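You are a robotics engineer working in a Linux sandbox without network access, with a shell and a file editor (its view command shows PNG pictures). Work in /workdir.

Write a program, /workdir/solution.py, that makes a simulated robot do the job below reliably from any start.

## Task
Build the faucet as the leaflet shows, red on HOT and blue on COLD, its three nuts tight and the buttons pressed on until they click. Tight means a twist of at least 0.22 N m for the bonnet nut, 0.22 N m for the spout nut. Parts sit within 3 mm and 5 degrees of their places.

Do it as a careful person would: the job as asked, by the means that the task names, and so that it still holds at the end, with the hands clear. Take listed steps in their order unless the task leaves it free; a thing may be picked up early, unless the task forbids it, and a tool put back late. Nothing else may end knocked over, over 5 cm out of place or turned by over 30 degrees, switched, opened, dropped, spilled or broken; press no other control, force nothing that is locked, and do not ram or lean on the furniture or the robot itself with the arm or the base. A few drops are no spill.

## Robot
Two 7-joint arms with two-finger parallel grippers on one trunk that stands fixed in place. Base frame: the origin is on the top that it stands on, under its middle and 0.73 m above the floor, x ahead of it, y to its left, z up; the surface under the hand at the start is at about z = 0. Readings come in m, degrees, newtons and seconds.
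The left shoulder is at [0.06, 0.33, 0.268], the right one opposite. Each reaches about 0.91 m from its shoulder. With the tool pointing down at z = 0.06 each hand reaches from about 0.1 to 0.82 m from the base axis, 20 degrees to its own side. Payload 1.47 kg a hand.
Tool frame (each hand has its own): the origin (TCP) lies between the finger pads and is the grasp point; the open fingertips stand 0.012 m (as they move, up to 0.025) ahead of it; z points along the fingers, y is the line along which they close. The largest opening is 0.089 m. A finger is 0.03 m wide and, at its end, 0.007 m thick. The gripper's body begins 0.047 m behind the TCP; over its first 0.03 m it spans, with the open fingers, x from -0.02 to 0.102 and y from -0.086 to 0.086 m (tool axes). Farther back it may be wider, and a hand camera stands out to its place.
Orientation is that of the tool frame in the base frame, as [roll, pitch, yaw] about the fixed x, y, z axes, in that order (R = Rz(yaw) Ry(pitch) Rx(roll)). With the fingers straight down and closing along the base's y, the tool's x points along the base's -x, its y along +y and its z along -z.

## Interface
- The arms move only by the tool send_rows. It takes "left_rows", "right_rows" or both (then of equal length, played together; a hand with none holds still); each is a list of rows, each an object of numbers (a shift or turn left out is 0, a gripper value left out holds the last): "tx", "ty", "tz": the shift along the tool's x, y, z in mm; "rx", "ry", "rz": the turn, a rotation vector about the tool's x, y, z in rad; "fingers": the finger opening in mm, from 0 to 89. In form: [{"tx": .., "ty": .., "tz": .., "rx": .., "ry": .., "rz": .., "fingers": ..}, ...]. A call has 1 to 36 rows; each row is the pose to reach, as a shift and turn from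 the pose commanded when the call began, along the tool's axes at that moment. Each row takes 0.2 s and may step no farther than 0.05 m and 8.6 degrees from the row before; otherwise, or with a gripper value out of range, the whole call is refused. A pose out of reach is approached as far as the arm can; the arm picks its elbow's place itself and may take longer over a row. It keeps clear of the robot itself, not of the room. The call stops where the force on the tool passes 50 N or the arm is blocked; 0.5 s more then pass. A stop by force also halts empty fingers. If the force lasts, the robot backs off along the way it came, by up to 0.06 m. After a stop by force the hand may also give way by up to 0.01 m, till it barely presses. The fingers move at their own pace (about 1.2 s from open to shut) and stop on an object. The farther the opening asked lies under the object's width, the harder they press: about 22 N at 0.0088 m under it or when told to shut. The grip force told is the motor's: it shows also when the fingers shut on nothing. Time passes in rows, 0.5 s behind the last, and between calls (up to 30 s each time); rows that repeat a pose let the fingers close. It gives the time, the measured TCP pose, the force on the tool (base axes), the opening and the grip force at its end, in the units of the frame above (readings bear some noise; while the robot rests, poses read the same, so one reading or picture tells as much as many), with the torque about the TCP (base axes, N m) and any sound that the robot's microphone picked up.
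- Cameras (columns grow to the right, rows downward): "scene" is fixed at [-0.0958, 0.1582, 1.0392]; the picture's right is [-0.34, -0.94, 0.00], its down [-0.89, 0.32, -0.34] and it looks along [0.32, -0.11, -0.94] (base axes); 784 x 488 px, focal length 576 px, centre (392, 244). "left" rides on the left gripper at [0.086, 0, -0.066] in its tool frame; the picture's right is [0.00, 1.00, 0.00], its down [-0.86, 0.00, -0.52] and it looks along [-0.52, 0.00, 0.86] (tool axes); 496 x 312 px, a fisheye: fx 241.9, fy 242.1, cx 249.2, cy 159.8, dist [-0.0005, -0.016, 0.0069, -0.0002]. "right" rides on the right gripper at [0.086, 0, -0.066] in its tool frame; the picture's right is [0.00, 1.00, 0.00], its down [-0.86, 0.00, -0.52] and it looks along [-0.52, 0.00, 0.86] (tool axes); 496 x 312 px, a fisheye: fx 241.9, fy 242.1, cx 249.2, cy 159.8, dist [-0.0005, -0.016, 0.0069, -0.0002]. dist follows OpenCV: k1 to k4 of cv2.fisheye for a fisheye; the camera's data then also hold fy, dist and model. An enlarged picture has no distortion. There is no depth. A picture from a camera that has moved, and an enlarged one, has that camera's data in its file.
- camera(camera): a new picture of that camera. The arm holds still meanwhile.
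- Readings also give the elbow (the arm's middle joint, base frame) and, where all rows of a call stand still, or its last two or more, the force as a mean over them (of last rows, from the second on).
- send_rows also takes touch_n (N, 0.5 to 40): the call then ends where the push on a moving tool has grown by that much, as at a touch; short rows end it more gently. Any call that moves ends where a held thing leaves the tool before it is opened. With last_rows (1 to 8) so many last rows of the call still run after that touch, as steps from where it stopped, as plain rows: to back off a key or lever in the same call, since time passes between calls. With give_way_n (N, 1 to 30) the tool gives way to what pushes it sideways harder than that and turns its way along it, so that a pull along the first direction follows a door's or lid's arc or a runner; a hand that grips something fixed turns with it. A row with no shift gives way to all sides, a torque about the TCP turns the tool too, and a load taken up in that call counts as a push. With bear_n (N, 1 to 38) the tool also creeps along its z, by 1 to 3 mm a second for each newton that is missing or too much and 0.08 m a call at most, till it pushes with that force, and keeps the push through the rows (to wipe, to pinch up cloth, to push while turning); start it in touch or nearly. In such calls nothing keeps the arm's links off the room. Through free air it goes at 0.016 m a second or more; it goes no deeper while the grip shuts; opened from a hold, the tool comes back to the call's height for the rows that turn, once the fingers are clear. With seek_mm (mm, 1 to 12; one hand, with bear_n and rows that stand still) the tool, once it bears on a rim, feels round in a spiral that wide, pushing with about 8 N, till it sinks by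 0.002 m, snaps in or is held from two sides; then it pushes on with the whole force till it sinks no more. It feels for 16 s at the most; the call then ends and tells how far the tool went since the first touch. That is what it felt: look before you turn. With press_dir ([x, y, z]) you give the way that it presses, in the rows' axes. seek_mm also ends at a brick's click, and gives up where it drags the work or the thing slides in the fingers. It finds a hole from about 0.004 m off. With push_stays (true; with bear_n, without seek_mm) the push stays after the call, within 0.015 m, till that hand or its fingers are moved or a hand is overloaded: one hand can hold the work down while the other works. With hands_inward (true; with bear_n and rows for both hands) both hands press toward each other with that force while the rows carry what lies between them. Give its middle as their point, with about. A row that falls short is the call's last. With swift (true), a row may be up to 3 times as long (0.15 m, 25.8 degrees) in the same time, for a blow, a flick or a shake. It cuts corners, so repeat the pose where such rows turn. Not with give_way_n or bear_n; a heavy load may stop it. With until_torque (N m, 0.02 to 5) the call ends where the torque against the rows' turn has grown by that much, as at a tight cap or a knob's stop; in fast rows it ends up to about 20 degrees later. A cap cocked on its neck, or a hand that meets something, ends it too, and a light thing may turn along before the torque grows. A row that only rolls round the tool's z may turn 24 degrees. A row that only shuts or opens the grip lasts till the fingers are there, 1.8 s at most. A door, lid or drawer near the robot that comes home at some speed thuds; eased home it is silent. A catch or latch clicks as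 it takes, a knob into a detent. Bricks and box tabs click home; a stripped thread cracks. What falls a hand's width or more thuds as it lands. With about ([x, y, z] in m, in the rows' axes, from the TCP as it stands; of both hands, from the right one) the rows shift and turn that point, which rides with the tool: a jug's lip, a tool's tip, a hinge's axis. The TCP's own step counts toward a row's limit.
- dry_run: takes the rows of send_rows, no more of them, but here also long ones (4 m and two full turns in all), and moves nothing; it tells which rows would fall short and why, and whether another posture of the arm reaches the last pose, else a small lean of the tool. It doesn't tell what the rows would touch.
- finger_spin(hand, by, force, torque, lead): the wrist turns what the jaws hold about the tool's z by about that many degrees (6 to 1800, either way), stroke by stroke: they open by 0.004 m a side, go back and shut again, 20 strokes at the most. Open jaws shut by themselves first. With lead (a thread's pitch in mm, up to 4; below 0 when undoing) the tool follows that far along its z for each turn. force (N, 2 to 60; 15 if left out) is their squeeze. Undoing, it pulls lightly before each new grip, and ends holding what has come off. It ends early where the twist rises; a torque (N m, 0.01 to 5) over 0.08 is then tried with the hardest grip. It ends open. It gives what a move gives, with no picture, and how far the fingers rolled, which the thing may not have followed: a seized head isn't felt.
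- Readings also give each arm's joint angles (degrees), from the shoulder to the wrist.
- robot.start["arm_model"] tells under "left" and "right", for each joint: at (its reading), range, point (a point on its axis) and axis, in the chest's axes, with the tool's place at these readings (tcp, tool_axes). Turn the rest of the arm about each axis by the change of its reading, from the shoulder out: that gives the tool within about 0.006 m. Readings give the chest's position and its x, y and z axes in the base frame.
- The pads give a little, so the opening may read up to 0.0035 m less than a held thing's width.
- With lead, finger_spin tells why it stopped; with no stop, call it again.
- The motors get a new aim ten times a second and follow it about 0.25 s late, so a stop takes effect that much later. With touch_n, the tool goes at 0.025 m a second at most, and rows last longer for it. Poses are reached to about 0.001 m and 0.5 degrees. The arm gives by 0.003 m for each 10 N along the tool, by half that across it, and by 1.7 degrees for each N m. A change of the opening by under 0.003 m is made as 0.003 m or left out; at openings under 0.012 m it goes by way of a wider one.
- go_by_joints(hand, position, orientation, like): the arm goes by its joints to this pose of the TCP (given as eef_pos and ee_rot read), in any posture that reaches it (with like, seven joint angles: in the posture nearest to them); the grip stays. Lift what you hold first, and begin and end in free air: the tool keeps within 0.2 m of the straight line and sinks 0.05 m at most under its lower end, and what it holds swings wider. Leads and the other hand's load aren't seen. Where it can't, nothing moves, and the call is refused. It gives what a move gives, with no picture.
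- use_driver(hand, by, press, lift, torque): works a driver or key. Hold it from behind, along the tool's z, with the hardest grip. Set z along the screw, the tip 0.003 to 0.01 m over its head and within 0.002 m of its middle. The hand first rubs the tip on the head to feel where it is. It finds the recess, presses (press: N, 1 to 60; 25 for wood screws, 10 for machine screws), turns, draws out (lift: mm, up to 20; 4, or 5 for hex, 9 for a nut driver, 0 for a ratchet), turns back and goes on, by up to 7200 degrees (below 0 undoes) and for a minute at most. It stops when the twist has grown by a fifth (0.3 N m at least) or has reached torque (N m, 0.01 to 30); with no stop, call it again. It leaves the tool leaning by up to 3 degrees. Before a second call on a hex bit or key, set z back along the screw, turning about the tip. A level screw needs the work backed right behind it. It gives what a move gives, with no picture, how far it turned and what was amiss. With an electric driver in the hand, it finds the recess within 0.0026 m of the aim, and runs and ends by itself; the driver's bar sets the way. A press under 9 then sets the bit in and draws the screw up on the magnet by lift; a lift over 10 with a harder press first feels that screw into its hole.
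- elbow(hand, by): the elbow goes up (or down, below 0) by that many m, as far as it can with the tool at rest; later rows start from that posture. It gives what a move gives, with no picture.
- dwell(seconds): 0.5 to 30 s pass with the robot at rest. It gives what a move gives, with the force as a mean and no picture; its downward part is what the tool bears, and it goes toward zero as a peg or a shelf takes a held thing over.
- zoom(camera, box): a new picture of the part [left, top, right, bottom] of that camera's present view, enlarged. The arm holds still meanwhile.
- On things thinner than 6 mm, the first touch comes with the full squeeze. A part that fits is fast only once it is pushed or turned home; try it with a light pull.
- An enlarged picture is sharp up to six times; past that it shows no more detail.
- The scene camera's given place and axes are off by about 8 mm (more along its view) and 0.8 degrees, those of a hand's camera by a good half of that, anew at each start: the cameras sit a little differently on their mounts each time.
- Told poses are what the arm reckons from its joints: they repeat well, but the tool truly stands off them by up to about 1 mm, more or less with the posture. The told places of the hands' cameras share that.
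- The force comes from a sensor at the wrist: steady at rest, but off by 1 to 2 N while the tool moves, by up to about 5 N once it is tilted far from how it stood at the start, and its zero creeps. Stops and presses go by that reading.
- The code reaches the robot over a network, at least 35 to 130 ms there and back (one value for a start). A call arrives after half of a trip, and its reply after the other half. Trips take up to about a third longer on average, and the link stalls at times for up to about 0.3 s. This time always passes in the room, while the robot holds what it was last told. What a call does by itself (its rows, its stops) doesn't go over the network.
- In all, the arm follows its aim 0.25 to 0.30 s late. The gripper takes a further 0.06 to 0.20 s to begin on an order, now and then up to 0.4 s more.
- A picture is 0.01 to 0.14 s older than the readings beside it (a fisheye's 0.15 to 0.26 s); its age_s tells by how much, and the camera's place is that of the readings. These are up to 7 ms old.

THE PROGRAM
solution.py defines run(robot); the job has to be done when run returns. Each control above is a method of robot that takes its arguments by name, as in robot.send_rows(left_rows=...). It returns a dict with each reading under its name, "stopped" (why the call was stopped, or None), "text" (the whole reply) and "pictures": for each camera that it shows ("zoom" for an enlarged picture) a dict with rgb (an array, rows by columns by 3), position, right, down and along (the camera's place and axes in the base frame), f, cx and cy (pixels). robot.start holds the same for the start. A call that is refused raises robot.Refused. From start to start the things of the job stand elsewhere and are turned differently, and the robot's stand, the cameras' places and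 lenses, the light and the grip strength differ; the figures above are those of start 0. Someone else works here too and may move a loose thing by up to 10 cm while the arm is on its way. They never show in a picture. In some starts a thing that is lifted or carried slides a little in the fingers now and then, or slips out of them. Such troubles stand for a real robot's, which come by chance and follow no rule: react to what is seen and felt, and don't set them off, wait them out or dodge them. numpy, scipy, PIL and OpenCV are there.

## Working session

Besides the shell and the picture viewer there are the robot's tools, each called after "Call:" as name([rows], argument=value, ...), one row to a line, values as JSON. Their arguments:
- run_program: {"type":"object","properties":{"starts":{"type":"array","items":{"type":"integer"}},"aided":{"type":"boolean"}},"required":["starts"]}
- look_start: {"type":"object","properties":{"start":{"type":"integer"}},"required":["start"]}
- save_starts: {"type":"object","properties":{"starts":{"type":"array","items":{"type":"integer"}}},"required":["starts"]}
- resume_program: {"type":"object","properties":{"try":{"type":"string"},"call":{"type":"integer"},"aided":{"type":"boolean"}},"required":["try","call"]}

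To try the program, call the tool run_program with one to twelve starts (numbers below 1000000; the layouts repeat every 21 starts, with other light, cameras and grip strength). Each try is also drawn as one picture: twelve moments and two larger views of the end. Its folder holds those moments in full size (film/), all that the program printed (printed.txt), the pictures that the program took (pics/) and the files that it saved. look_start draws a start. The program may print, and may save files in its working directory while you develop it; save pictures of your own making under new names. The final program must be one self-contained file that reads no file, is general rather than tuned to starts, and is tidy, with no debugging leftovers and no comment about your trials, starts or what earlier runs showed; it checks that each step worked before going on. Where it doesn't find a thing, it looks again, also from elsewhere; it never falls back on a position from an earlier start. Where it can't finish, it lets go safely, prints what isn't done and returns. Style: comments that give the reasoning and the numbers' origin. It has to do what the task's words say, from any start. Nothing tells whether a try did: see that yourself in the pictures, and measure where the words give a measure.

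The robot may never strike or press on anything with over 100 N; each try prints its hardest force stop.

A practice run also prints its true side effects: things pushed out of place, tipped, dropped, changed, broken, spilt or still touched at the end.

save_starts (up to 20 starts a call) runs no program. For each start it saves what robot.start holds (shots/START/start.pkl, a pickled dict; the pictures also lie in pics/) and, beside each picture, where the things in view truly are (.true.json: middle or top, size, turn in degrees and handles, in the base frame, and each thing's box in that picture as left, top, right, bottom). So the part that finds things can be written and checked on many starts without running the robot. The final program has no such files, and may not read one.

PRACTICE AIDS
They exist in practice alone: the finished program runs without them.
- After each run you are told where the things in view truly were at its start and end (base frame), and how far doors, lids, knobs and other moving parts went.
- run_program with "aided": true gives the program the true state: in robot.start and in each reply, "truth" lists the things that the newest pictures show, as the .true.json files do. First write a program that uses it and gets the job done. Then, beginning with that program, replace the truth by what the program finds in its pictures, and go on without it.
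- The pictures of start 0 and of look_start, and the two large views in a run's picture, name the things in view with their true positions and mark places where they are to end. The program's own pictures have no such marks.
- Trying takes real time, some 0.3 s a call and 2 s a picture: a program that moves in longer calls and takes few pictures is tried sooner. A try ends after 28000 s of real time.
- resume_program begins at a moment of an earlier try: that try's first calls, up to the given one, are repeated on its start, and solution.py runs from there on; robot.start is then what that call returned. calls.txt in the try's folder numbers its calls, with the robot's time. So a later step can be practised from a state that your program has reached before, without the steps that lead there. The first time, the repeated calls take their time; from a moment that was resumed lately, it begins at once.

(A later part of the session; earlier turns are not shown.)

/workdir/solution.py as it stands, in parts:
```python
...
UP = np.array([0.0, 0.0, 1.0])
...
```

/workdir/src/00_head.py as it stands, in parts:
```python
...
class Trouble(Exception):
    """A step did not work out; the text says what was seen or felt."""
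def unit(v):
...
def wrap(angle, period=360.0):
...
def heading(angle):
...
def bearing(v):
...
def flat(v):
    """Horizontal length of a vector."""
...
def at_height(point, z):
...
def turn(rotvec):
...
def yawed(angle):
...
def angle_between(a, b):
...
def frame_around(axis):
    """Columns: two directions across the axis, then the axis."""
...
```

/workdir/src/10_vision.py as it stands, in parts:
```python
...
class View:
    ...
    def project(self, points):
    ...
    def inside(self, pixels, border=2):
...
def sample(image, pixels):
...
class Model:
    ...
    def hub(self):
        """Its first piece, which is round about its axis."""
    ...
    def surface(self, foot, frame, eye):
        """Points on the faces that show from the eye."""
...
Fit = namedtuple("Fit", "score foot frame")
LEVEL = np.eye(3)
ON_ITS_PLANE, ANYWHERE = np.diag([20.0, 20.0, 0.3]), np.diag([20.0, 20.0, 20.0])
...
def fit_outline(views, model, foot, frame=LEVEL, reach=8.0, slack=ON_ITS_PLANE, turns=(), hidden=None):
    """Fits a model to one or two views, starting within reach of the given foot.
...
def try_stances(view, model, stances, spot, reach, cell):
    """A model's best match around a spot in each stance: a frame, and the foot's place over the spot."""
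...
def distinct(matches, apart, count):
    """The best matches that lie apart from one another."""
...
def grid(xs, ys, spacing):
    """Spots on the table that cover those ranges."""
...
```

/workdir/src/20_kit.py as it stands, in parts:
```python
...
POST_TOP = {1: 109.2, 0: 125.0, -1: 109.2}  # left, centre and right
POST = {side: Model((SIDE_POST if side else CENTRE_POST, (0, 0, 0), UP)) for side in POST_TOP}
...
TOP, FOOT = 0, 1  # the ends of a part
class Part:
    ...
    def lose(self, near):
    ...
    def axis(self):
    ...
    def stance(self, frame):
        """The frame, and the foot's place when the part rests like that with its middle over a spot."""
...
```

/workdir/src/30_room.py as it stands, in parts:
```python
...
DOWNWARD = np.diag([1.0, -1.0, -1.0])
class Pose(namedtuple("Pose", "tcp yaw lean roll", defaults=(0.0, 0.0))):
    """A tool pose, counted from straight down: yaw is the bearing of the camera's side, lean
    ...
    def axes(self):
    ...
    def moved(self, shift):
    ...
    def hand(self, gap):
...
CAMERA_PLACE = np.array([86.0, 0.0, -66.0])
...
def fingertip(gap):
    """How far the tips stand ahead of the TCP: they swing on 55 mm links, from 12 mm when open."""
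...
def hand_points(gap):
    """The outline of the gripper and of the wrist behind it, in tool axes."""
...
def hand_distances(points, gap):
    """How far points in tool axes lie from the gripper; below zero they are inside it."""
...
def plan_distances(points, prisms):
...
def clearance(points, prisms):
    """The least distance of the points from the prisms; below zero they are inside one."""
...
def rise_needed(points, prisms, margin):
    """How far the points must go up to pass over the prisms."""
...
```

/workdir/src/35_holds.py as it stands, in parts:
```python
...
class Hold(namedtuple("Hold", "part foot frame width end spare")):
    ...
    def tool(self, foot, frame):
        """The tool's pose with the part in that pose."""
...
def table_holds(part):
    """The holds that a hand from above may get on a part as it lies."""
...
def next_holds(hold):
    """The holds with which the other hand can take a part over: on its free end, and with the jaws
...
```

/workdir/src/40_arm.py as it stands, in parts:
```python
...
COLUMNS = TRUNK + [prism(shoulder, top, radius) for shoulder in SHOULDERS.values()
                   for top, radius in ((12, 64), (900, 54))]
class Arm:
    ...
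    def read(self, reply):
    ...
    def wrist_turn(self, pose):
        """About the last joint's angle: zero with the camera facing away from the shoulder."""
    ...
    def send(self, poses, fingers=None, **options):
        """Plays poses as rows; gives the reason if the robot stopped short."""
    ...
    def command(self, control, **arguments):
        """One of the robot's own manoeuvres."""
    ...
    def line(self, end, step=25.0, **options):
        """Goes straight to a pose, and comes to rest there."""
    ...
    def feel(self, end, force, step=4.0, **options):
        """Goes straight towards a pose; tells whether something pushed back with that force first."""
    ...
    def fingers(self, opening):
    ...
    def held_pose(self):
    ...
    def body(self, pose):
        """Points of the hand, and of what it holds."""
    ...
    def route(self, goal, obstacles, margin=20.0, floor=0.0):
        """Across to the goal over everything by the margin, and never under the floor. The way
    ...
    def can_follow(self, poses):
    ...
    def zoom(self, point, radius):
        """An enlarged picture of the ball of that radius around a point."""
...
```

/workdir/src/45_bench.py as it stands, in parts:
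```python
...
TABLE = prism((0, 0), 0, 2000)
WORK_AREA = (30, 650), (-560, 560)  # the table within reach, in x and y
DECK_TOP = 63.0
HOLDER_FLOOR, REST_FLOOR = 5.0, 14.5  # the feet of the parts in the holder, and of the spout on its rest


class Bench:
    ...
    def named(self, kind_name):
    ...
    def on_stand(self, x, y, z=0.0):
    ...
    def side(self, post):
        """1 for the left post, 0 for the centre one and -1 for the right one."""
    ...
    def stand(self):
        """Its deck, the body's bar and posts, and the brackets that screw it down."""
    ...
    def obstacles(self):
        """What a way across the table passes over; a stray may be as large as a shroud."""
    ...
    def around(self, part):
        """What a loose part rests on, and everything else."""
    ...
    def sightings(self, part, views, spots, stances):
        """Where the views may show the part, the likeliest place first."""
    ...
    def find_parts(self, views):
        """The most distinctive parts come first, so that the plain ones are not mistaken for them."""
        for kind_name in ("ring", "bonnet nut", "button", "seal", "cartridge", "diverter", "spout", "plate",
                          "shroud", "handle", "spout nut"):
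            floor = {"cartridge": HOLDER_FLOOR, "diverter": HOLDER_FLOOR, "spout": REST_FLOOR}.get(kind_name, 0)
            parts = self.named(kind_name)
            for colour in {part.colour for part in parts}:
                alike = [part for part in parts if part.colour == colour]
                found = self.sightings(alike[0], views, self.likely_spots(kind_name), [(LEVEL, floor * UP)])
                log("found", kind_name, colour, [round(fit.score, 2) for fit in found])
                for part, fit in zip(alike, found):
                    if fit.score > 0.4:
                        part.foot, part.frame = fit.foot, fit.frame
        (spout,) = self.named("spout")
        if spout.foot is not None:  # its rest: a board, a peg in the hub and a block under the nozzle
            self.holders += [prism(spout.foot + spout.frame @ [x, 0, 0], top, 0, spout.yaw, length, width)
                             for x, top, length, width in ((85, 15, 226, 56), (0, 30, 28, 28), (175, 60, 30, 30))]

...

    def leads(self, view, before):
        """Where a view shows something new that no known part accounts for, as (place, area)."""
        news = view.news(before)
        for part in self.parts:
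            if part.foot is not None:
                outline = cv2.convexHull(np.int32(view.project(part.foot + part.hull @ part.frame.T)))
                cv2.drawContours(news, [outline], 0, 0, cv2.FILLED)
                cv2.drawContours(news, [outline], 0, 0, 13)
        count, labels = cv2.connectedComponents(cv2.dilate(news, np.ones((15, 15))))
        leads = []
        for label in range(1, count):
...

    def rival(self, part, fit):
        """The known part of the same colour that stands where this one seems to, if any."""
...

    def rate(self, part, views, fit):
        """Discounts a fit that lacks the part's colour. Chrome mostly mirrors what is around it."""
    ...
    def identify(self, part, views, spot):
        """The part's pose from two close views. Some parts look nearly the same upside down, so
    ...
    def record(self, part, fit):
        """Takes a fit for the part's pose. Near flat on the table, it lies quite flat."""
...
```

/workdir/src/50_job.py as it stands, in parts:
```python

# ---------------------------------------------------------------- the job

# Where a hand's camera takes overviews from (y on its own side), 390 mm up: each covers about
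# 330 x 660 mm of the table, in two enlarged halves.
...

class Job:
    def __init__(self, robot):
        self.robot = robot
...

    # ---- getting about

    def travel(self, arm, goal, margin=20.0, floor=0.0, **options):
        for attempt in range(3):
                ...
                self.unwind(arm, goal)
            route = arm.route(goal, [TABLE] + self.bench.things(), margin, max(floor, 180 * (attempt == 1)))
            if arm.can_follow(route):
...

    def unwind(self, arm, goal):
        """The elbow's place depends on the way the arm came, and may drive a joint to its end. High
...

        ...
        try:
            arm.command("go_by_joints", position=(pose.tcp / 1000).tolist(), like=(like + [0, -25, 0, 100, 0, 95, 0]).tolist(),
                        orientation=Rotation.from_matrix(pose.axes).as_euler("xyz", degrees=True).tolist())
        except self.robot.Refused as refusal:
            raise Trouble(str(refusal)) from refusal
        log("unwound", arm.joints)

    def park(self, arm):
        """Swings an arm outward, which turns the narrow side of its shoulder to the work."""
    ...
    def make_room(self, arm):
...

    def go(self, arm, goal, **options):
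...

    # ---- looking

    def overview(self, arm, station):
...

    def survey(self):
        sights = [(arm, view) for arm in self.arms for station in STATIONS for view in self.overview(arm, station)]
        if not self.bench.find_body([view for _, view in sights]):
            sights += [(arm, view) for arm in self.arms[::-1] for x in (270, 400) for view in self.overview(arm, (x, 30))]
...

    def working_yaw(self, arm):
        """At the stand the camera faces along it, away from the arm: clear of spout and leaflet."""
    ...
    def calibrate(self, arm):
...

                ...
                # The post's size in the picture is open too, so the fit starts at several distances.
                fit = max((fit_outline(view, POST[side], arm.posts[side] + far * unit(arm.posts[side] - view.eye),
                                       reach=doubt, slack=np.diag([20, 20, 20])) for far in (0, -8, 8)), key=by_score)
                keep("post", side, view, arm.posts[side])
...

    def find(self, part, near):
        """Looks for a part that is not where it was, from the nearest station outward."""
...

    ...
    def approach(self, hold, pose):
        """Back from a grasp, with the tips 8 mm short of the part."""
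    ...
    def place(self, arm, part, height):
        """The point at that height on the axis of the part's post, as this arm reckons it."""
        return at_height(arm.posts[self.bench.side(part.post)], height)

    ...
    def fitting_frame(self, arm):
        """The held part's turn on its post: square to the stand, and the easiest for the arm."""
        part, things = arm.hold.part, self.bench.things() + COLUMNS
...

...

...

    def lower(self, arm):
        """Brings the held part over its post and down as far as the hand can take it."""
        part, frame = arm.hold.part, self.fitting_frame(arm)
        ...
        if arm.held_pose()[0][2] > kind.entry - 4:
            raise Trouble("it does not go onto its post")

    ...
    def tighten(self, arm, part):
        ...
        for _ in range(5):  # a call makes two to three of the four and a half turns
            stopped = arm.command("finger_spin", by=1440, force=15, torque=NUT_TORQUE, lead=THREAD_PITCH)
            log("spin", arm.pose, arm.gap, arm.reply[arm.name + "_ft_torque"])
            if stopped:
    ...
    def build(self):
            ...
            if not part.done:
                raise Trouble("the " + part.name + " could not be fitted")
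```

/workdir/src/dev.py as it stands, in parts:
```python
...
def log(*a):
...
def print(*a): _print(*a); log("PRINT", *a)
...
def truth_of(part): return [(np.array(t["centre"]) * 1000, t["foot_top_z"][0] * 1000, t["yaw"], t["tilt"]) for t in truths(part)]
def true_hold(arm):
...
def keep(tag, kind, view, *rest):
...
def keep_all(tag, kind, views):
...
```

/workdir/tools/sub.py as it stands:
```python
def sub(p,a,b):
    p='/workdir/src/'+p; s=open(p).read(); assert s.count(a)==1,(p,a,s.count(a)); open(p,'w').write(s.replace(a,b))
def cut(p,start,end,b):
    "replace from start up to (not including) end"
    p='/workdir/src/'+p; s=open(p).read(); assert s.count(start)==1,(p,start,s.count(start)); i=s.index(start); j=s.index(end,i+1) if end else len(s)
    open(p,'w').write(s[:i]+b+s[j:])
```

View /workdir/v/a.png

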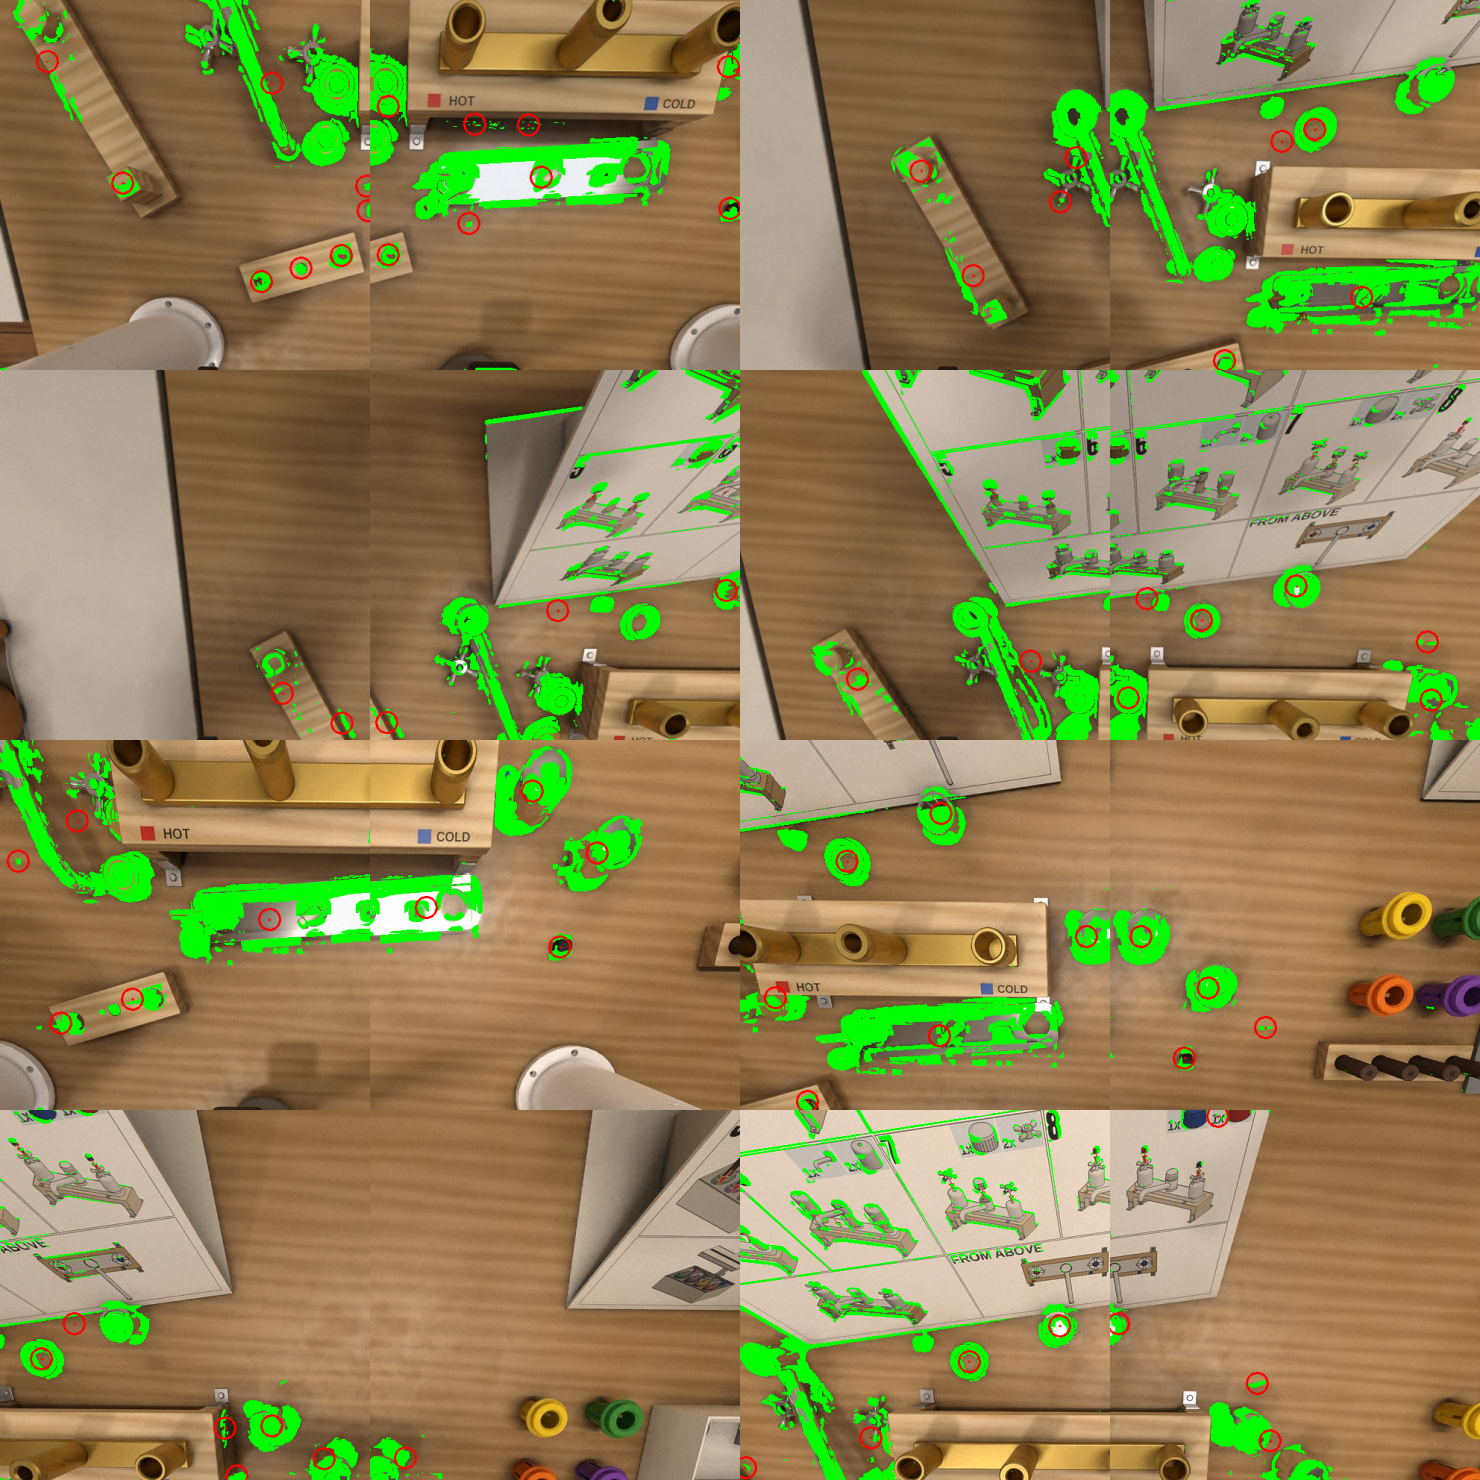

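```bash
cd /workdir && python3 - <<'E'
import sys; sys.path.insert(0,'tools')
from sub import *
cut('45_bench.py','    def leads(','    def rival(','''    def leads(self, part, view, before):
        """Spots on the table or the deck where a view shows something new that no known part
        accounts for, each with a score for how much that looks like the part."""
        news = view.news(before)
        for other in self.parts:
            if other.foot is not None:
                outline = cv2.convexHull(np.int32(view.project(other.foot + other.hull @ other.frame.T)))
                cv2.drawContours(news, [outline], 0, 0, cv2.FILLED)
                cv2.drawContours(news, [outline], 0, 0, 9)
        table = grid(*WORK_AREA, 6)
        spots = np.vstack([table[plan_distances(table, self.leaflet + COLUMNS).min(1) > -5],
                           self.on_stand(0, 0, DECK_TOP + 7) + grid((-42, 42), (-144, 144), 6) @ self.frame.T])
        pixels = view.project(spots + 10 * UP)  # a part's middle is about that far over what it lies on
        window = int(2 * min(part.extent, 30) * view.f / view.eye[2])
        cover = sample(cv2.blur(np.float32(news), (window, window)), pixels) * view.inside(pixels)
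        leads = []
        while cover.max() > 0.1:
            spot = spots[cover.argmax()]
            if cover.max() > 0.25:
                self.strays.append(spot)
            for fit in self.matches(part, view, spot, max(15, 0.8 * part.extent), 0.8)[:1]:
                share = sample(news, view.project(part.kind.model.surface(fit.foot, fit.frame, view.eye))).mean()
                leads.append((fit.score * min(1.0, share / 0.4), spot))
            cover[np.linalg.norm(spots - spot, axis=1) < max(30, part.extent)] = 0
        return leads

''')
s=open('src/50_job.py').read()
head=s[:s.index('    def find(self, part, near):')]
head=head.replace('''# ---------------------------------------------------------------- the job
''','''# ---------------------------------------------------------------- getting about
''')
i=head.index('# Where a hand\'s camera takes'); j=head.index('class Job:')
head=head[:i]+head[j:]
head=head.replace('''class Job:
    def __init__''','''class Mover:
    """Moves one arm at a time over the bench, with the other one out of its way."""

    def __init__''').replace('''
    # ---- getting about
''','').replace('[TABLE] + self.bench.things()','self.bench.obstacles()')
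head=head.replace('''        try:
            arm.command("go_by_joints", position=(pose.tcp / 1000).tolist(), like=(like + [0, -25, 0, 100, 0, 95, 0]).tolist(),
                        orientation=Rotation.from_matrix(pose.axes).as_euler("xyz", degrees=True).tolist())
        except self.robot.Refused as refusal:
            raise Trouble(str(refusal)) from refusal
''','''        arm.command("go_by_joints", position=(pose.tcp / 1000).tolist(), like=(like + [0, -25, 0, 100, 0, 95, 0]).tolist(),
                    orientation=Rotation.from_matrix(pose.axes).as_euler("xyz", degrees=True).tolist())
''')
k=head.index('    # ---- looking')
open('src/50_move.py','w').write(head[:k].rstrip()+'\n')
look=head[k:].replace('''    # ---- looking
''','''

# ---------------------------------------------------------------- looking

# Where a hand's camera takes overviews from (y on its own side), 390 mm up: each covers about
# 330 x 660 mm of the table, in two enlarged halves.
STATIONS = [(200, 105), (335, 230), (470, 330), (470, 110)]
HALVES = [(75, 0, 265, 190), (233, 0, 423, 190)]


class Lookout(Mover):
    """Finds things with the hands' cameras."""

    def __init__(self, robot):
        super().__init__(robot)
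        self.first_views = {}  # by arm and station
''')
look=look.replace('''        sights = [(arm, view) for arm in self.arms for station in STATIONS for view in self.overview(arm, station)]
''','''        self.first_views = {(arm, station): self.overview(arm, station) for arm in self.arms for station in STATIONS}
        sights = [(arm, view) for (arm, _), views in self.first_views.items() for view in views]
''').replace('fit_outline(view, POST','fit_outline([view], POST').replace('slack=np.diag([20, 20, 20])','slack=ANYWHERE')
look+='''    def viewpoints(self, target, distance):
        """An arm, and two poses side by side from which it sees the target: from above if it can."""
        things, options = self.bench.things() + COLUMNS, []
        for yaw, slant, far in product(range(0, 360, 30), (0, 25, 45, 58), (distance, distance + 70)):
            pose = Pose(target, yaw, 20 - slant)
            toward = turn(np.radians(slant) * heading(yaw + 90)) @ UP
            eyes = [target + far * unit(toward + side * heading(yaw + 90)) for side in (-0.25, 0.25)]  # 28 degrees apart
            poses = [pose._replace(tcp=eye - pose.axes @ CAMERA_PLACE) for eye in eyes]
            if min(clearance(p.hand(89), things + [TABLE]) for p in poses) > 12:
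                lines = np.vstack([np.linspace(target, eye, 30)[2:] for eye in eyes])
                hidden = sum(clearance(point[None], things) < 6 for point in lines[::2])
                options += [(0.3 * slant + 0.1 * far + 10 * hidden + 0.2 * max(0, strain + 40) + 5 * arm.parked
                             + 0.03 * abs(arm.wrist_turn(poses[0])), arm, poses)
                            for arm in self.arms for strain in [max(map(arm.strain, poses))] if strain < -10]
        for _, arm, poses in sorted(options, key=lambda option: option[0])[:6]:
            if arm.can_follow(arm.route(poses[0], self.bench.obstacles()) + poses[1:]):
                return arm, poses
        return None, None

    def inspect(self, part, spot):
        """Looks closely whether the part lies near a spot, whichever way up."""
        reach = max(35, part.extent)
        arm, poses = self.viewpoints(spot + 10 * UP, 150 + 1.3 * part.extent)
        if not arm:
            return False
        self.go(arm, poses[0], fingers=89)
        wide = arm.zoom(spot + 10 * UP, 0.6 * part.extent + reach)
        keep("wide", part.name, wide, spot, truth_of(part))
        matches = [(fit, None) for fit in self.bench.matches(part, wide, spot, reach, 0.7) if fit.score > 0.25]
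        for rough, _ in distinct(matches, 1.5 * part.extent, 2):
            middle, views = rough.foot + rough.frame @ part.centre, []
            for pose in poses:
                arm.line(pose, 40)
                views.append(arm.zoom(middle, part.extent + 12))
            poses.reverse()
            fit = self.bench.identify(part, views, at_height(middle, spot[2]))
            keep_all("pair", part.name, views, at_height(middle, spot[2]), truth_of(part))
            log("inspect", part.name, spot, rough.score, "->", fit.score, fit.foot + fit.frame @ part.centre, "tilt", angle_between(fit.frame[:, 2], UP), truth_of(part))
            if fit.score > 0.4:
                self.bench.record(part, fit)
                return True
        log("not at", spot, [fit.score for fit, _ in matches[:1]])
        return False

    def spots_to_inspect(self, part):
        """Where a missing part may be, the likeliest first; takes overviews as it goes."""
        near = self.bench.middle if part.last_place is None else part.last_place
        if near[2] < 50:
            yield at_height(near, 0)
        doubtful, views = [], []
        for arm, station in sorted(self.first_views, key=lambda s: flat(near - [s[1][0], s[1][1] * s[0].side, 0])):
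            views += self.overview(arm, station)
            leads = [lead for view, before in zip(views[-2:], self.first_views[arm, station])
                     for lead in self.bench.leads(part, view, before)]
            log("leads", part.name, arm.name, station, leads)
            doubtful += leads
            yield from (spot for score, spot in sorted(leads, key=lambda lead: -lead[0]) if score > 0.3)
        # It may have stood there all along, or lie on the fitted plate, which the leads leave out.
        floor = first_floor(part.kind_name)
        doubtful += [(fit.score - 0.2, at_height(fit.foot + fit.frame @ part.centre, floor))
                     for fit in self.bench.sightings(part, views, grid(*WORK_AREA, 36), [(LEVEL, floor * UP)])]
        doubtful += [(0.2, self.bench.on_stand(0, y, DECK_TOP + 14)) for y in (-110, -50, 50, 110)]
        yield from (spot for _, spot in sorted(doubtful, key=lambda lead: -lead[0])[:14])

    def find(self, part):
        self.bench.strays, tried = [], []
        for spot in self.spots_to_inspect(part):
            if all(np.linalg.norm(spot - other) > 15 for other in tried):
                tried.append(spot)
                if self.inspect(part, spot):
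                    return
        raise Trouble("it is nowhere to be seen")

    def look_closely(self, arm, part):
        """Measures a loose part afresh; tells how far it stands from where it was thought to."""
        model, period = part.kind.model, part.kind.period
        turns = [UP] * bool(period or flat(part.axis) > 0.1)
        view = arm.zoom(part.foot + part.height / 2 * part.axis, min(part.extent, 30) + 12 + period / 12)
        stances = [(yawed(angle) @ part.frame, 0 * UP) for angle in (np.arange(-12, 13, 3) if turns else [0])]
        rough = max(try_stances(view, model, stances, part.foot, 12, 0.5), key=by_score)
        fit = self.bench.rate(part, [view], fit_outline([view], model, rough.foot, rough.frame, 2, turns=turns))
        keep("look", part.kind_name, view, part.foot, part.frame)
        log("look", part.name, fit.score, fit.foot, "off", fit.foot - part.foot, "yaw", bearing(fit.frame[:, 0]), part.yaw)
        if fit.score < 0.36:
            part.lose(at_height(part.middle, part.foot[2]))
            raise Trouble("it is not where it was seen")
        shift, part.foot, part.frame = flat(fit.foot - part.foot), at_height(fit.foot, part.foot[2]), fit.frame
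        return shift

    def look_in_hand(self, arm):
        """Measures whether the held part has slid down in the fingers. The camera looks straight
        down the spout's hub, which hangs far out: there it measures where that is sideways."""
        hold, (foot, frame) = arm.hold, arm.held_pose()
        part, spout = hold.part, hold.part.kind_name == "spout"
        view = arm.zoom(foot + (part.height / 2 - 4) * frame[:, 2], max(part.radius, part.height / 2) + 14)
        fit = fit_outline([view], part.kind.model.hub() if spout else part.kind.model, foot, frame, 4 if spout else 9,
                          np.diag([2, 2, 1] if spout else [0.4, 0.4, 6]), hidden=arm.hides)
        shift = (fit.foot - foot) * ([1, 1, 0] if spout else UP)
        keep("hand", part.kind_name, view, arm.tcp, arm.axes, arm.gap, arm.hold[1:], truth_of(part))
        log("in hand", part.name, fit.score, "shift", (fit.foot - foot) @ arm.axes, "gap", arm.gap, true_hold(arm))
        if fit.score > 0.45 and (spout or shift[2] < -2):
            arm.hold = hold._replace(foot=hold.foot + shift @ arm.axes)
'''
open('src/55_look.py','w').write(look)
import os; os.remove('src/50_job.py')
sub('45_bench.py','''            floor = {"cartridge": HOLDER_FLOOR, "diverter": HOLDER_FLOOR, "spout": REST_FLOOR}.get(kind_name, 0)
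            parts = self.named(kind_name)
''','''            parts, floor = self.named(kind_name), first_floor(kind_name)
''')
sub('45_bench.py','''HOLDER_FLOOR, REST_FLOOR = 5.0, 14.5  # the feet of the parts in the holder, and of the spout on its rest
''','''

def first_floor(kind_name):
    """The height of a part's foot as the kit is laid out: three in a holder, the spout on a rest."""
    return {"cartridge": 5.0, "diverter": 5.0, "spout": 14.5}.get(kind_name, 0.0)
''')
E
cat > src/60_handle.py <<'E'


# ---------------------------------------------------------------- picking up and passing on

FINGER_PLAY = 12.0  # how much wider than a part the jaws open for it
MEETING_PLACE = np.array([330.0, 0.0, 280.0])  # over the stand, where both arms are at ease even when level


class Handler(Lookout):
    """Gets a part into a hand, the right way up."""

    def grasp_pose(self, hold, floors):
        """The tool on a loose part, drawn back to keep the tips off what it rests on; and by how much."""
        pose = hold.tool(hold.part.foot, hold.part.frame)
        tips = [[x, side * (hold.width / 2 + 8), fingertip(hold.width)] for x in (-15, 15) for side in (-1, 1)]
        back = max(0, rise_needed(pose.tcp + tips @ pose.axes.T, floors, 1.6)) / -pose.axes[2, 2]
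        return pose.back(back), back

    def hover(self, pose):
        """Over an approach, high enough for the camera to see the part's surroundings."""
        return pose.at_height(max(pose.tcp[2] + 35, 105))

    def grasps(self, part):
        """The ways to take a part that leave room for the hand, as (arm, hold, pose), easiest first."""
        floors, things = self.bench.around(part)
        top, options = at_height(part.middle, part.top), []
        for hold in table_holds(part):
            pose, back = self.grasp_pose(hold, floors)
            near = hold.approach(pose)
            hover = self.hover(near)
            strains = {arm: max(arm.strain(pose), arm.strain(hover)) for arm in self.arms}
            if back > hold.spare or min(strains.values()) > 0:
                continue
            points = np.vstack([p.hand(hold.width + FINGER_PLAY) for p in (pose, near)])
            room = min(clearance(points, things), clearance(points, COLUMNS) - 4)
            if room < 1.5 or clearance(points, floors) < 0:
                continue
            eye = hover.tcp + hover.axes @ CAMERA_PLACE
            sight = clearance(np.linspace(top, eye, 12)[1:], things + COLUMNS)
            # In degrees of lean, roughly: room for the fingers and for the camera's view count most.
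            cost = (angle_between(pose.axes[:, 2], -UP) * 0.5 + abs(wrap(hold.pitch, 90)) * (0.5 + 8 / part.height)
                    + 2 * max(0, 10 - room) + np.clip(part.radius - sight, 0, 20) + 0.5 * (hold.width - part.kind.widths[hold.end])
                    + 100 * (not hold.ready) + 60 * (hold.end == TOP and not hold.ready)
                    + sum(40 for yaw in part.failed_yaws if abs(wrap(pose.yaw - yaw, 180)) < 25))
            options += [(cost + 0.2 * max(0, strain + 30) + 0.02 * abs(arm.wrist_turn(pose)) + 3 * arm.parked
                         + 0.015 * flat(pose.tcp - arm.shoulder), arm, hold, pose)
                        for arm, strain in strains.items() if strain <= 0]
        chosen = []
        for _, arm, hold, pose in sorted(options, key=lambda option: option[0]):
            if not any(arm is rival and abs(wrap(pose.yaw - other.yaw)) < 40 and abs(pose.lean - other.lean) < 12
                       for rival, _, other in chosen):
                chosen.append((arm, hold, pose))
        return chosen

    def graspable(self, part):
        """The plate is too long to be lifted clear of the deck by a leaning hand, or from under its edge."""
        if part.kind_name == "plate" and part.top < 20:
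            return (clearance(part.foot + part.hull @ part.frame.T, self.bench.stand()) > 3
                    and any(hold.pitch < 10 for _, hold, _ in self.grasps(part)))
        return bool(self.grasps(part))

    def reachable(self, ways):
        """The first of several ways, each (arm, poses, anything), that its arm can follow."""
        for attempt in range(2):
            for arm, poses, way in ways[:8]:
                self.make_room(arm)
                if arm.can_follow(arm.route(poses[0], self.bench.obstacles()) + poses[1:]):
                    return arm, poses, way
            if ways and not attempt:
                self.make_room(ways[0][0])
                self.unwind(ways[0][0], ways[0][1][0])
        raise Trouble("no hand can get there")

    def unblock(self, part):
        """Makes room around a part: sets a loose neighbour aside, or else slides the part itself."""
        for other in self.bench.parts:
            if other is not part and other.foot is not None and not other.done \
                    and flat(other.middle - part.middle) < part.extent + other.extent + 50:
                foot, other.foot = other.foot, None
                helps = self.graspable(part)
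                other.foot = foot
                if helps and other.axis[2] > 0.99 and not first_floor(other.kind_name) and self.graspable(other):
                    log("set aside", other.name)
                    return self.set_down(self.pick(other))
        self.slide(part)

    def slide(self, part):
        """Slides a part to where there is room, with one corner of the shut fingers: hooked into the
        plate's or the ring's hole, or pressing on the top of anything else."""
        start, top = part.foot, at_height(part.middle, part.top)
        others = self.bench.around(part)[1] + COLUMNS
        outline = (start + part.hull @ part.frame.T) * [1, 1, 0] + UP
        moves = []
        for distance, direction in product((25, 45, 70), range(0, 360, 15)):
            rooms = [clearance(outline + d * heading(direction), others) for d in range(0, distance + 1, 5)]
            if min(rooms) > min(rooms[0], 2) - 0.5:
                moves.append((0.4 * distance - min(rooms[-1], 35), distance * heading(direction)))
        ways = []
        for cost, move in sorted(moves, key=lambda move: move[0])[:8]:
            part.foot = start + move
            cost += 100 * (not self.graspable(part))
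            part.foot = start
            for yaw, lean in product(range(0, 360, 20), (22, 34, -22, -34)):
                pose = Pose(top, yaw, lean)
                pose = pose.moved(-pose.axes @ [-15 * np.sign(lean), 0, fingertip(0)])
                poses = [self.hover(pose), pose, pose.moved(1.3 * move)]
                room = min(clearance(p.hand(0) - 5 * UP, others) for p in poses[1:])
                # The corner's steep side leads, as its flat side would ride up out of a hole.
                askew = abs(wrap(yaw + 180 * (lean > 0) - bearing(move)))
                ways += [(cost + 3 * max(0, 10 - room) + 0.2 * max(0, strain + 30) + 0.3 * askew + abs(lean) / 3, arm, poses, move)
                         for arm in self.arms for strain in [max(map(arm.strain, poses))] if room > 0 > strain]
        arm, poses, move = self.reachable([way[1:] for way in sorted(ways, key=lambda way: way[0])])
        log("slide", part.name, arm.name, poses[1], move)
        self.go(arm, poses[0], fingers=40)
        self.look_closely(arm, part)
        pose = poses[1].moved(part.foot - start)
        arm.line(pose.moved(8 * UP), fingers=0)
        arm.fingers(0)
        if arm.feel(pose.moved(-5 * UP), 4, 1.0):
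            arm.send([arm.pose] * 4 + arm.between(arm.pose, arm.pose.moved(move), 4), bear_n=4, press_dir=(-UP @ arm.axes).tolist())
            play = 0.0
        else:
            play = 10.0  # from the hole's middle to its wall
            arm.feel(arm.pose.moved(move + play * unit(move)), 12)
        log("slid", play, arm.tcp - pose.tcp, arm.force)
        part.foot = part.foot + at_height(arm.tcp - pose.tcp, 0) - play * unit(move)
        arm.line(arm.pose.moved(-play / 3 * unit(move)))
        arm.line(self.hover(arm.pose), fingers=40)

    def grip(self, arm, hold, foot, frame):
        """Shuts the jaws on a part that has this pose."""
        arm.fingers(0)
        log("gripped", hold.part.name, arm.gap, arm.reply[arm.name + "_finger_force"], arm.force)
        if not hold.width - 5.5 < arm.gap < hold.width + 4:  # the pads give by up to 3.5 mm, and rubber by more
            arm.fingers(hold.width + FINGER_PLAY)
            raise Trouble("the fingers did not close on it")
        # The jaws centre the part between them, and square it to their faces.
        arm.hold = hold._replace(foot=np.where([1, 0, 1], (foot - arm.tcp) @ arm.axes, hold.foot))

    def pick(self, part):
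        for _ in range(3):
            if not self.graspable(part):
                self.unblock(part)
            arm, (hover, _), hold = self.reachable([(arm, [self.hover(hold.approach(pose)), pose], hold)
                                                    for arm, hold, pose in self.grasps(part)])
            log("plan", part.name, arm.name, hover, "end", hold.end, "pitch", hold.pitch)
            self.go(arm, hover, fingers=hold.width + FINGER_PLAY)
            if self.look_closely(arm, part) < 5:
                break
        pose, _ = self.grasp_pose(hold, self.bench.around(part)[0])
        part.failed_yaws.append(pose.yaw)
        arm.line(hold.approach(pose))
        try:
            if arm.feel(pose, 8) and arm.tcp[2] > pose.tcp[2] + 2:
                log("met", arm.tcp - pose.tcp, arm.force)
                raise Trouble("the fingers met something on the way down")
            self.grip(arm, hold, part.foot, part.frame)
        except Trouble:
            arm.line(hold.approach(pose))
            raise
        part.failed_yaws = []
        part.lose(part.foot)
        dev_lifted(self, arm)
        arm.send(arm.between(arm.pose, pose.moved(30 * UP), 6))
        if arm.tcp[2] < pose.tcp[2] + 20:  # folded up close to its shoulder, the arm can rise only outward
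            log("outward", arm.tcp - pose.tcp, arm.joints)
            arm.line(hold.approach(pose).back(30), 6)
        return arm

    def set_down(self, arm):
        """Puts the held part on the freest spot of the table nearby."""
        part, hold = arm.hold.part, arm.hold
        things, ways = self.bench.obstacles()[1:] + COLUMNS, []
        spots = grid((150, 500), (-400, 400), 25)
        rooms = plan_distances(spots, things).min(1)
        for index in np.argsort(0.05 * flat(spots - arm.tcp) - np.minimum(rooms, 70))[:25]:
            for yaw in range(0, 360, 30):
                frame, offset = part.stance(yawed(yaw) @ (LEVEL if hold.ready else part.frame))
                pose = hold.tool(spots[index] + offset, frame)
                room = clearance(arm.body(pose), things)
                if room > 10 and arm.strain(pose) < -10:
                    ways.append((0.05 * flat(pose.tcp - arm.tcp) - min(room, 50) + 0.05 * abs(arm.wrist_turn(pose)), pose))
        _, (above, pose), _ = self.reachable([(arm, [pose.moved(15 * UP), pose], None)
                                              for _, pose in sorted(ways, key=lambda way: way[0])])
        self.go(arm, above)
        arm.feel(pose.moved(-3 * UP), 3, 1.5)
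        log("set down", part.name, arm.held_pose()[0], arm.force)
        self.let_go(arm)
        part.foot = at_height(part.foot, part.stance(part.frame)[1][2])
        arm.line(hold.approach(arm.pose))

    def let_go(self, arm):
        part, width = arm.hold.part, arm.hold.width
        part.foot, part.frame = arm.held_pose()
        arm.hold = None
        arm.fingers(width + 8)

    def meetings(self, giver, taker):
        """Ways to pass a part on, as the giver's pose, and the taker's hold and pose; easiest first.
        The hands point at each other, or form a V that is open at the top."""
        hold, things, options = giver.hold, self.bench.things(), []
        for take in next_holds(hold):
            between = unit(hold.frame[2] - take.frame[2])  # in the part's axes, from the giver to the taker
            for spin in range(0, 360, 15):
                toward = [0.0, -giver.side, 0.0]
                frame = frame_around(np.array(toward)) @ yawed(spin) @ frame_around(between).T
                foot = MEETING_PLACE - frame @ (hold.frame.T @ (fingertip(hold.width) * UP - hold.foot))
                give, pose = hold.tool(foot, frame), take.tool(foot, frame)
                room = hand_distances((pose.back(5).hand(take.width + 8) - give.tcp) @ give.axes, hold.width).min()
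                strain = max(giver.strain(give), taker.strain(pose), taker.strain(pose.back(120)))
                if room > -2 and strain < 0 and clearance(np.vstack([giver.body(give), pose.hand(89)]), things) > 15:
                    # Best with the fingers pointing down, and the cameras on top.
                    options.append((sum(60 * p.axes[2, 2] - 30 * p.axes[2, 0] + 0.1 * abs(arm.wrist_turn(p))
                                        for arm, p in ((giver, give), (taker, pose))) + 5 * max(0, 3 - room), give, take, pose))
        return [option[1:] for option in sorted(options, key=lambda option: option[0])]

    def hand_over(self, giver):
        """Passes a part that was picked up on its side or upside down to the other hand."""
        taker = self.arms[giver is self.arms[0]]
        part = giver.hold.part
        self.park(taker)
        ways = [(giver, [give], (take, pose)) for give, take, pose in self.meetings(giver, taker)[:8]
                if taker.can_follow(taker.route(pose.back(130), self.bench.obstacles()) + [pose])]
        _, (give,), (take, pose) = self.reachable(ways)
        log("meet", part.name, give, pose, take.end, len(ways))
        self.go(giver, give)
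        self.travel(taker, pose.back(130), fingers=89)
        try:
            self.take_over(giver, taker, take)
        finally:
            empty = giver if taker.hold else taker
            empty.line(empty.pose.back(40), 8)
            empty.line(empty.pose.back(80))
            self.park(empty)
        part.frame = LEVEL if take.end == TOP else DOWNWARD
        return taker

    def take_over(self, giver, taker, take):
        """The two arms disagree by up to 4 mm, so the taker goes by what it sees itself."""
        part, (foot, frame) = take.part, giver.held_pose()
        middle, views = foot + frame @ part.centre, []
        for aside in (-40, 40):
            pose = take.tool(foot, frame).back(30 + part.extent / 2 + part.height / 2)
            taker.line(pose.moved(aside * pose.axes[:, 1]))
            views.append(taker.zoom(middle, min(part.extent, 100) + 16))
        turns = LEVEL if part.kind.period else frame_around(frame[:, 2]).T[:2]
        fit = fit_outline(views, part.kind.model, foot, frame, 9, np.diag([5.0, 5.0, 5.0]), turns, giver.hides)
        keep_all("meet", part.name, views, foot, frame, giver.tcp, giver.axes, giver.gap)
        log("met", part.name, fit.score, "off", (fit.foot + fit.frame @ part.centre - middle) @ pose.axes, angle_between(fit.frame[:, 2], frame[:, 2]), true_hold(giver))
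        if fit.score < 0.3:
            raise Trouble("the other hand does not see it between the fingers")
        pose = take.tool(fit.foot, fit.frame)
        taker.line(take.approach(pose), fingers=take.width + 8)
        taker.feel(pose.back(5), 5, 3.0)
        if taker.feel(pose, 4, 0.7):  # on a short part, the two pairs of fingertips meet
            taker.line(taker.pose.back(0.8))
        short = (pose.tcp - taker.tcp) @ pose.axes[:, 2]
        log("felt", short, take.spare, taker.force, giver.force)
        if short > take.spare:
            raise Trouble("the other hand does not get its fingers around it")
        self.grip(taker, take, fit.foot, fit.frame)
        width, giver.hold = giver.hold.width, None
        giver.fingers(width + FINGER_PLAY)
        log("passed", taker.force, giver.force)
E
cat > src/70_job.py <<'E'


# ---------------------------------------------------------------- the job

NUT_TORQUE = 0.32  # N m: the 0.22 asked for, with a margin for the wrist sensor's drift
THREAD_PITCH = 1.5
SPOUT_DRAG = 2.0  # how far its nut takes the spout along, clockwise, as it gets tight
# The fingers' gap for pressing a part home, clear of the post or stem that sticks out through it.
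STRADDLE = {"plate": 40, "ring": 32, "spout": 32, "shroud": 14, "handle": 12}


class Job(Handler):
    def place(self, arm, part, height):
        """The point at that height on the axis of the part's post, as this arm reckons it."""
        return at_height(arm.posts[self.bench.side(part.post)], height)

    def square_yaw(self, part):
        return bearing(self.bench.frame[:, 0]) + {"plate": 90, "spout": 180}.get(part.kind_name, 0)

    def fitting_frame(self, arm):
        """The held part's turn on its post: square to the stand, and the easiest for the arm."""
        part, things = arm.hold.part, self.bench.things() + COLUMNS
        points = hand_points(arm.hold.width + 8)
        points = points[points[:, 2] < -15]

        def cost(frame):
            pose = arm.hold.tool(self.place(arm, part, part.kind.stop), frame)
            room = clearance(pose.tcp + points @ pose.axes.T, things)
            # The posts were measured with the wrist within 70 degrees of the working yaw.
            return (max(0, abs(wrap(pose.yaw - self.working_yaw(arm))) - 45) + 20 * max(0, 10 - room)
                    + 0.3 * abs(arm.wrist_turn(pose) - arm.wrist_turn(arm.pose)) + 50 * max(0, arm.strain(pose) + 5))

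        square = self.square_yaw(part) + SPOUT_DRAG * (part.kind_name == "spout")
        return min(map(yawed, square + np.arange(0, 360, part.kind.period or 5)), key=cost)

    def on_post(self, arm, part, frame, hidden=None):
        """The part's best fit anywhere along its post; the seat wins unless another is clearly better."""
        kind, place = part.kind, self.place(arm, part, 0)
        view = arm.zoom(at_height(place, kind.seat + part.height), 34 + kind.period / 12)
        model, turns = (kind.model.hub(), []) if part.kind_name == "spout" else (kind.model, [UP] * bool(kind.period))
        fits = [self.bench.rate(part, [view], fit_outline([view], model, at_height(place, z), frame, 2,
                                                          np.diag([0.5, 0.5, 2]), turns, hidden))
                for z in np.arange(kind.seat, kind.entry + 3, 4)]
        keep("after", part.name, view, place, frame, arm.tcp, arm.axes, arm.gap, truth_of(part))
        log("on post", part.name, fits[0].score, fits[0].foot - at_height(place, kind.seat), "best", max(fits, key=by_score)[:2], "yaw", bearing(fits[0].frame[:, 0]), truth_of(part))
        return max(fits, key=lambda fit: fit.score * (1.2 if fit is fits[0] else 1))

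    def lower(self, arm):
        """Brings the held part over its post and down as far as the hand can take it."""
        part, frame = arm.hold.part, self.fitting_frame(arm)
        kind, spout = part.kind, part.kind_name == "spout"
        self.go(arm, arm.hold.tool(self.place(arm, part, kind.entry + 15), frame))
        self.look_in_hand(arm)
        arm.feel(arm.hold.tool(self.place(arm, part, kind.entry + 3), frame), 4)
        goal = arm.hold.tool(self.place(arm, part, kind.stop - 1), frame).tcp[2]
        # A push of over 5 N swivels the spout in the pads. Once well on its post, it is left to the fingertips.
        force, deep_enough = (5, POST_TOP[0] - 12) if spout else (12, kind.stop + 2)
        for attempt in range(3):
            arm.feel(arm.pose.at_height(goal), force, 1.5, give_way_n=1)  # the chamfers then steer the hand
            height = arm.held_pose()[0][2]
            log("lowered", part.name, arm.held_pose()[0] - self.place(arm, part, 0), "force", arm.force, arm.pose[1:], true_hold(arm))
            if height < deep_enough or attempt == 2:
                break
            arm.send([arm.pose] * 2, bear_n=min(force, 8), seek_mm=4, press_dir=(-UP @ arm.axes).tolist())
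            log("sought", part.name, arm.held_pose()[0] - self.place(arm, part, 0), "force", arm.force)
            arm.line(arm.pose.moved(UP))
        if spout:  # if it has swivelled, its hub is higher than the hand reckons
            height = max(height, self.on_post(arm, part, frame).foot[2] - 3)
        if height > max(deep_enough, kind.entry - (20 if spout else 4)):
            arm.line(arm.pose.moved((kind.entry + 10 - arm.held_pose()[0][2]) * UP), 6)
            self.set_down(arm)
            raise Trouble("it does not go onto its post")
        self.let_go(arm)

    def tighten(self, arm, part):
        """Runs a nut down with the wrist, which turns about the tool's own axis."""
        kind = part.kind
        reach = kind.tips + fingertip(kind.widths[TOP])  # from the nut's foot to the TCP
        pose = Pose(self.place(arm, part, min(part.foot[2], kind.stop + 1) + reach), arm.pose.yaw)
        if flat(arm.tcp - pose.tcp) > 15:
            self.go(arm, pose.moved(30 * UP), fingers=kind.widths[TOP] + FINGER_PLAY)
        arm.line(pose.moved(3 * UP))
        arm.line(pose)
        for _ in range(6):  # a call makes two to three of the four and a half turns
            stopped = arm.command("finger_spin", by=1440, force=15, torque=NUT_TORQUE, lead=THREAD_PITCH)
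            log("spin", arm.pose, arm.tcp[2] - reach, arm.gap, arm.reply[arm.name + "_ft_torque"])
            if stopped and arm.tcp[2] - reach > kind.seat + 3.5:  # askew: turned back, it drops into the thread's start
                arm.command("finger_spin", by=-450, force=30, lead=-THREAD_PITCH)
            elif stopped and "torque asked for" in stopped:
                return
        raise Trouble("it does not get tight")

    def press(self, arm, part):
        """Pushes a part home with the fingertips; tells whether it then feels seated."""
        gap, kind = STRADDLE.get(part.kind_name, 0), part.kind
        pose = Pose(self.place(arm, part, max(kind.entry, part.top) + fingertip(gap) + 8), arm.pose.yaw)
        self.go(arm, pose.moved(10 * UP), margin=8)
        arm.line(pose, fingers=gap)
        arm.fingers(gap)
        reach = part.height + fingertip(gap)
        arm.feel(pose.at_height(kind.seat + reach - 8), 25, 1.2)  # the arm gives by 7.5 mm under that force
        log("pressed", part.name, arm.tcp[2] - reach - kind.seat, arm.force)
        return abs(arm.tcp[2] - reach - kind.seat) < 2.5

    def seal_is_in(self, arm, part):
        """Straight down its bore, a seal that lies flat is a black ring around the brass floor."""
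        top = self.place(arm, part, part.kind.seat + part.height)
        pose = Pose(top, self.working_yaw(arm), 17)
        self.go(arm, pose._replace(tcp=at_height(top, 240) - pose.axes @ CAMERA_PLACE), fingers=45)
        view = arm.zoom(top, 18)
        ring, floor = (view.share("black", top + radius * heading(np.arange(0, 360, 10.0))) for radius in (7, 1.5))
        keep("bore", part.name, view, top, truth_of(part))
        log("bore", ring, floor, truth_of(part))
        return ring > 0.7 and floor < 0.5

    def seated(self, arm, part):
        """Checks that the part is at its seat, and notes where it is if not."""
        kind = part.kind
        if part.kind_name == "seal":
            fit = Fit(float(self.seal_is_in(arm, part)), self.place(arm, part, kind.seat), LEVEL)
        else:
            arm.line(arm.pose.at_height(max(arm.tcp[2] + 40, 185)), fingers=max(arm.gap, 45))
            fit = self.on_post(arm, part, yawed(part.yaw))
        if fit.score < 0.33:
            part.lose(self.place(arm, part, kind.entry))
            raise Trouble("it is not on its post")
        part.foot, part.frame = fit.foot, fit.frame
        askew = abs(wrap(part.yaw - self.square_yaw(part), kind.period)) if part.kind_name == "handle" else 0
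        return abs(fit.foot[2] - kind.seat) < 2.5 and askew < 3.5

    def finish(self, arm, part):
        """Makes a part that is on its post fast, and checks it."""
        if part.kind_name.endswith("nut"):
            self.tighten(arm, part)
        if part.kind_name in ("spout", "button"):
            part.done = self.press(arm, part) and (part.kind_name == "spout" or "snap" in arm.heard)
            part.done = self.seated(arm, part) and part.done or part.done
        else:
            part.done = self.seated(arm, part)
            if not part.done and not part.kind_name.endswith("nut"):
                self.press(arm, part)
                part.done = self.seated(arm, part)
        if not part.done:
            raise Trouble("it does not sit right")
        part.foot = self.place(arm, part, part.kind.seat)

    def fit(self, part):
        arm = next((arm for arm in self.arms if arm.hold), None)
        if arm and arm.hold.part is not part:
            self.set_down(arm)
            arm = None
        if not arm:
            if part.foot is None:
                self.find(part)
            arm = self.pick(part)
        while not arm.hold.ready:
            arm = self.hand_over(arm)
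        arm.heard = ""
        self.lower(arm)
        self.finish(arm, part)

    def build(self):
        self.survey()
        for part in self.bench.parts:
            for _ in range(8):
                try:
                    self.fit(part)
                    break
                except Trouble as trouble:
                    print(part.name + ":", trouble)
            if not part.done:
                raise Trouble("the " + part.name + " could not be fitted")
E
ls src; cat src/50_move.py | head -30
```

```text
00_head.py
10_vision.py
20_kit.py
30_room.py
35_holds.py
40_arm.py
45_bench.py
50_move.py
55_look.py
60_handle.py
70_job.py
90_run.py
dev.py
dev_drop.py
dev_run.py
dev_survey.py
dev_x.py


# ---------------------------------------------------------------- getting about

class Mover:
    """Moves one arm at a time over the bench, with the other one out of its way."""

    def __init__(self, robot):
        self.robot = robot
        self.arms = Arm(robot, "left"), Arm(robot, "right")
        self.bench = Bench()

    def travel(self, arm, goal, margin=20.0, floor=0.0, **options):
        for attempt in range(3):
            if attempt == 2:
                self.unwind(arm, goal)
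            route = arm.route(goal, self.bench.obstacles(), margin, max(floor, 180 * (attempt == 1)))
            if arm.can_follow(route):
                return arm.move(route, **options)
        raise Trouble("the arm finds no way there")

    def unwind(self, arm, goal):
        """The elbow's place depends on the way the arm came, and may drive a joint to its end. High
        over everything, this gives the arm its plainest posture for the goal."""
        def perch(pose):
            out = pose.tcp - arm.shoulder
            reach = np.clip(flat(out), 280, 450) * heading(bearing(out))
            return Pose(at_height(arm.shoulder + reach, 380), pose.yaw)

        log("unwind", arm.name, arm.joints)
```

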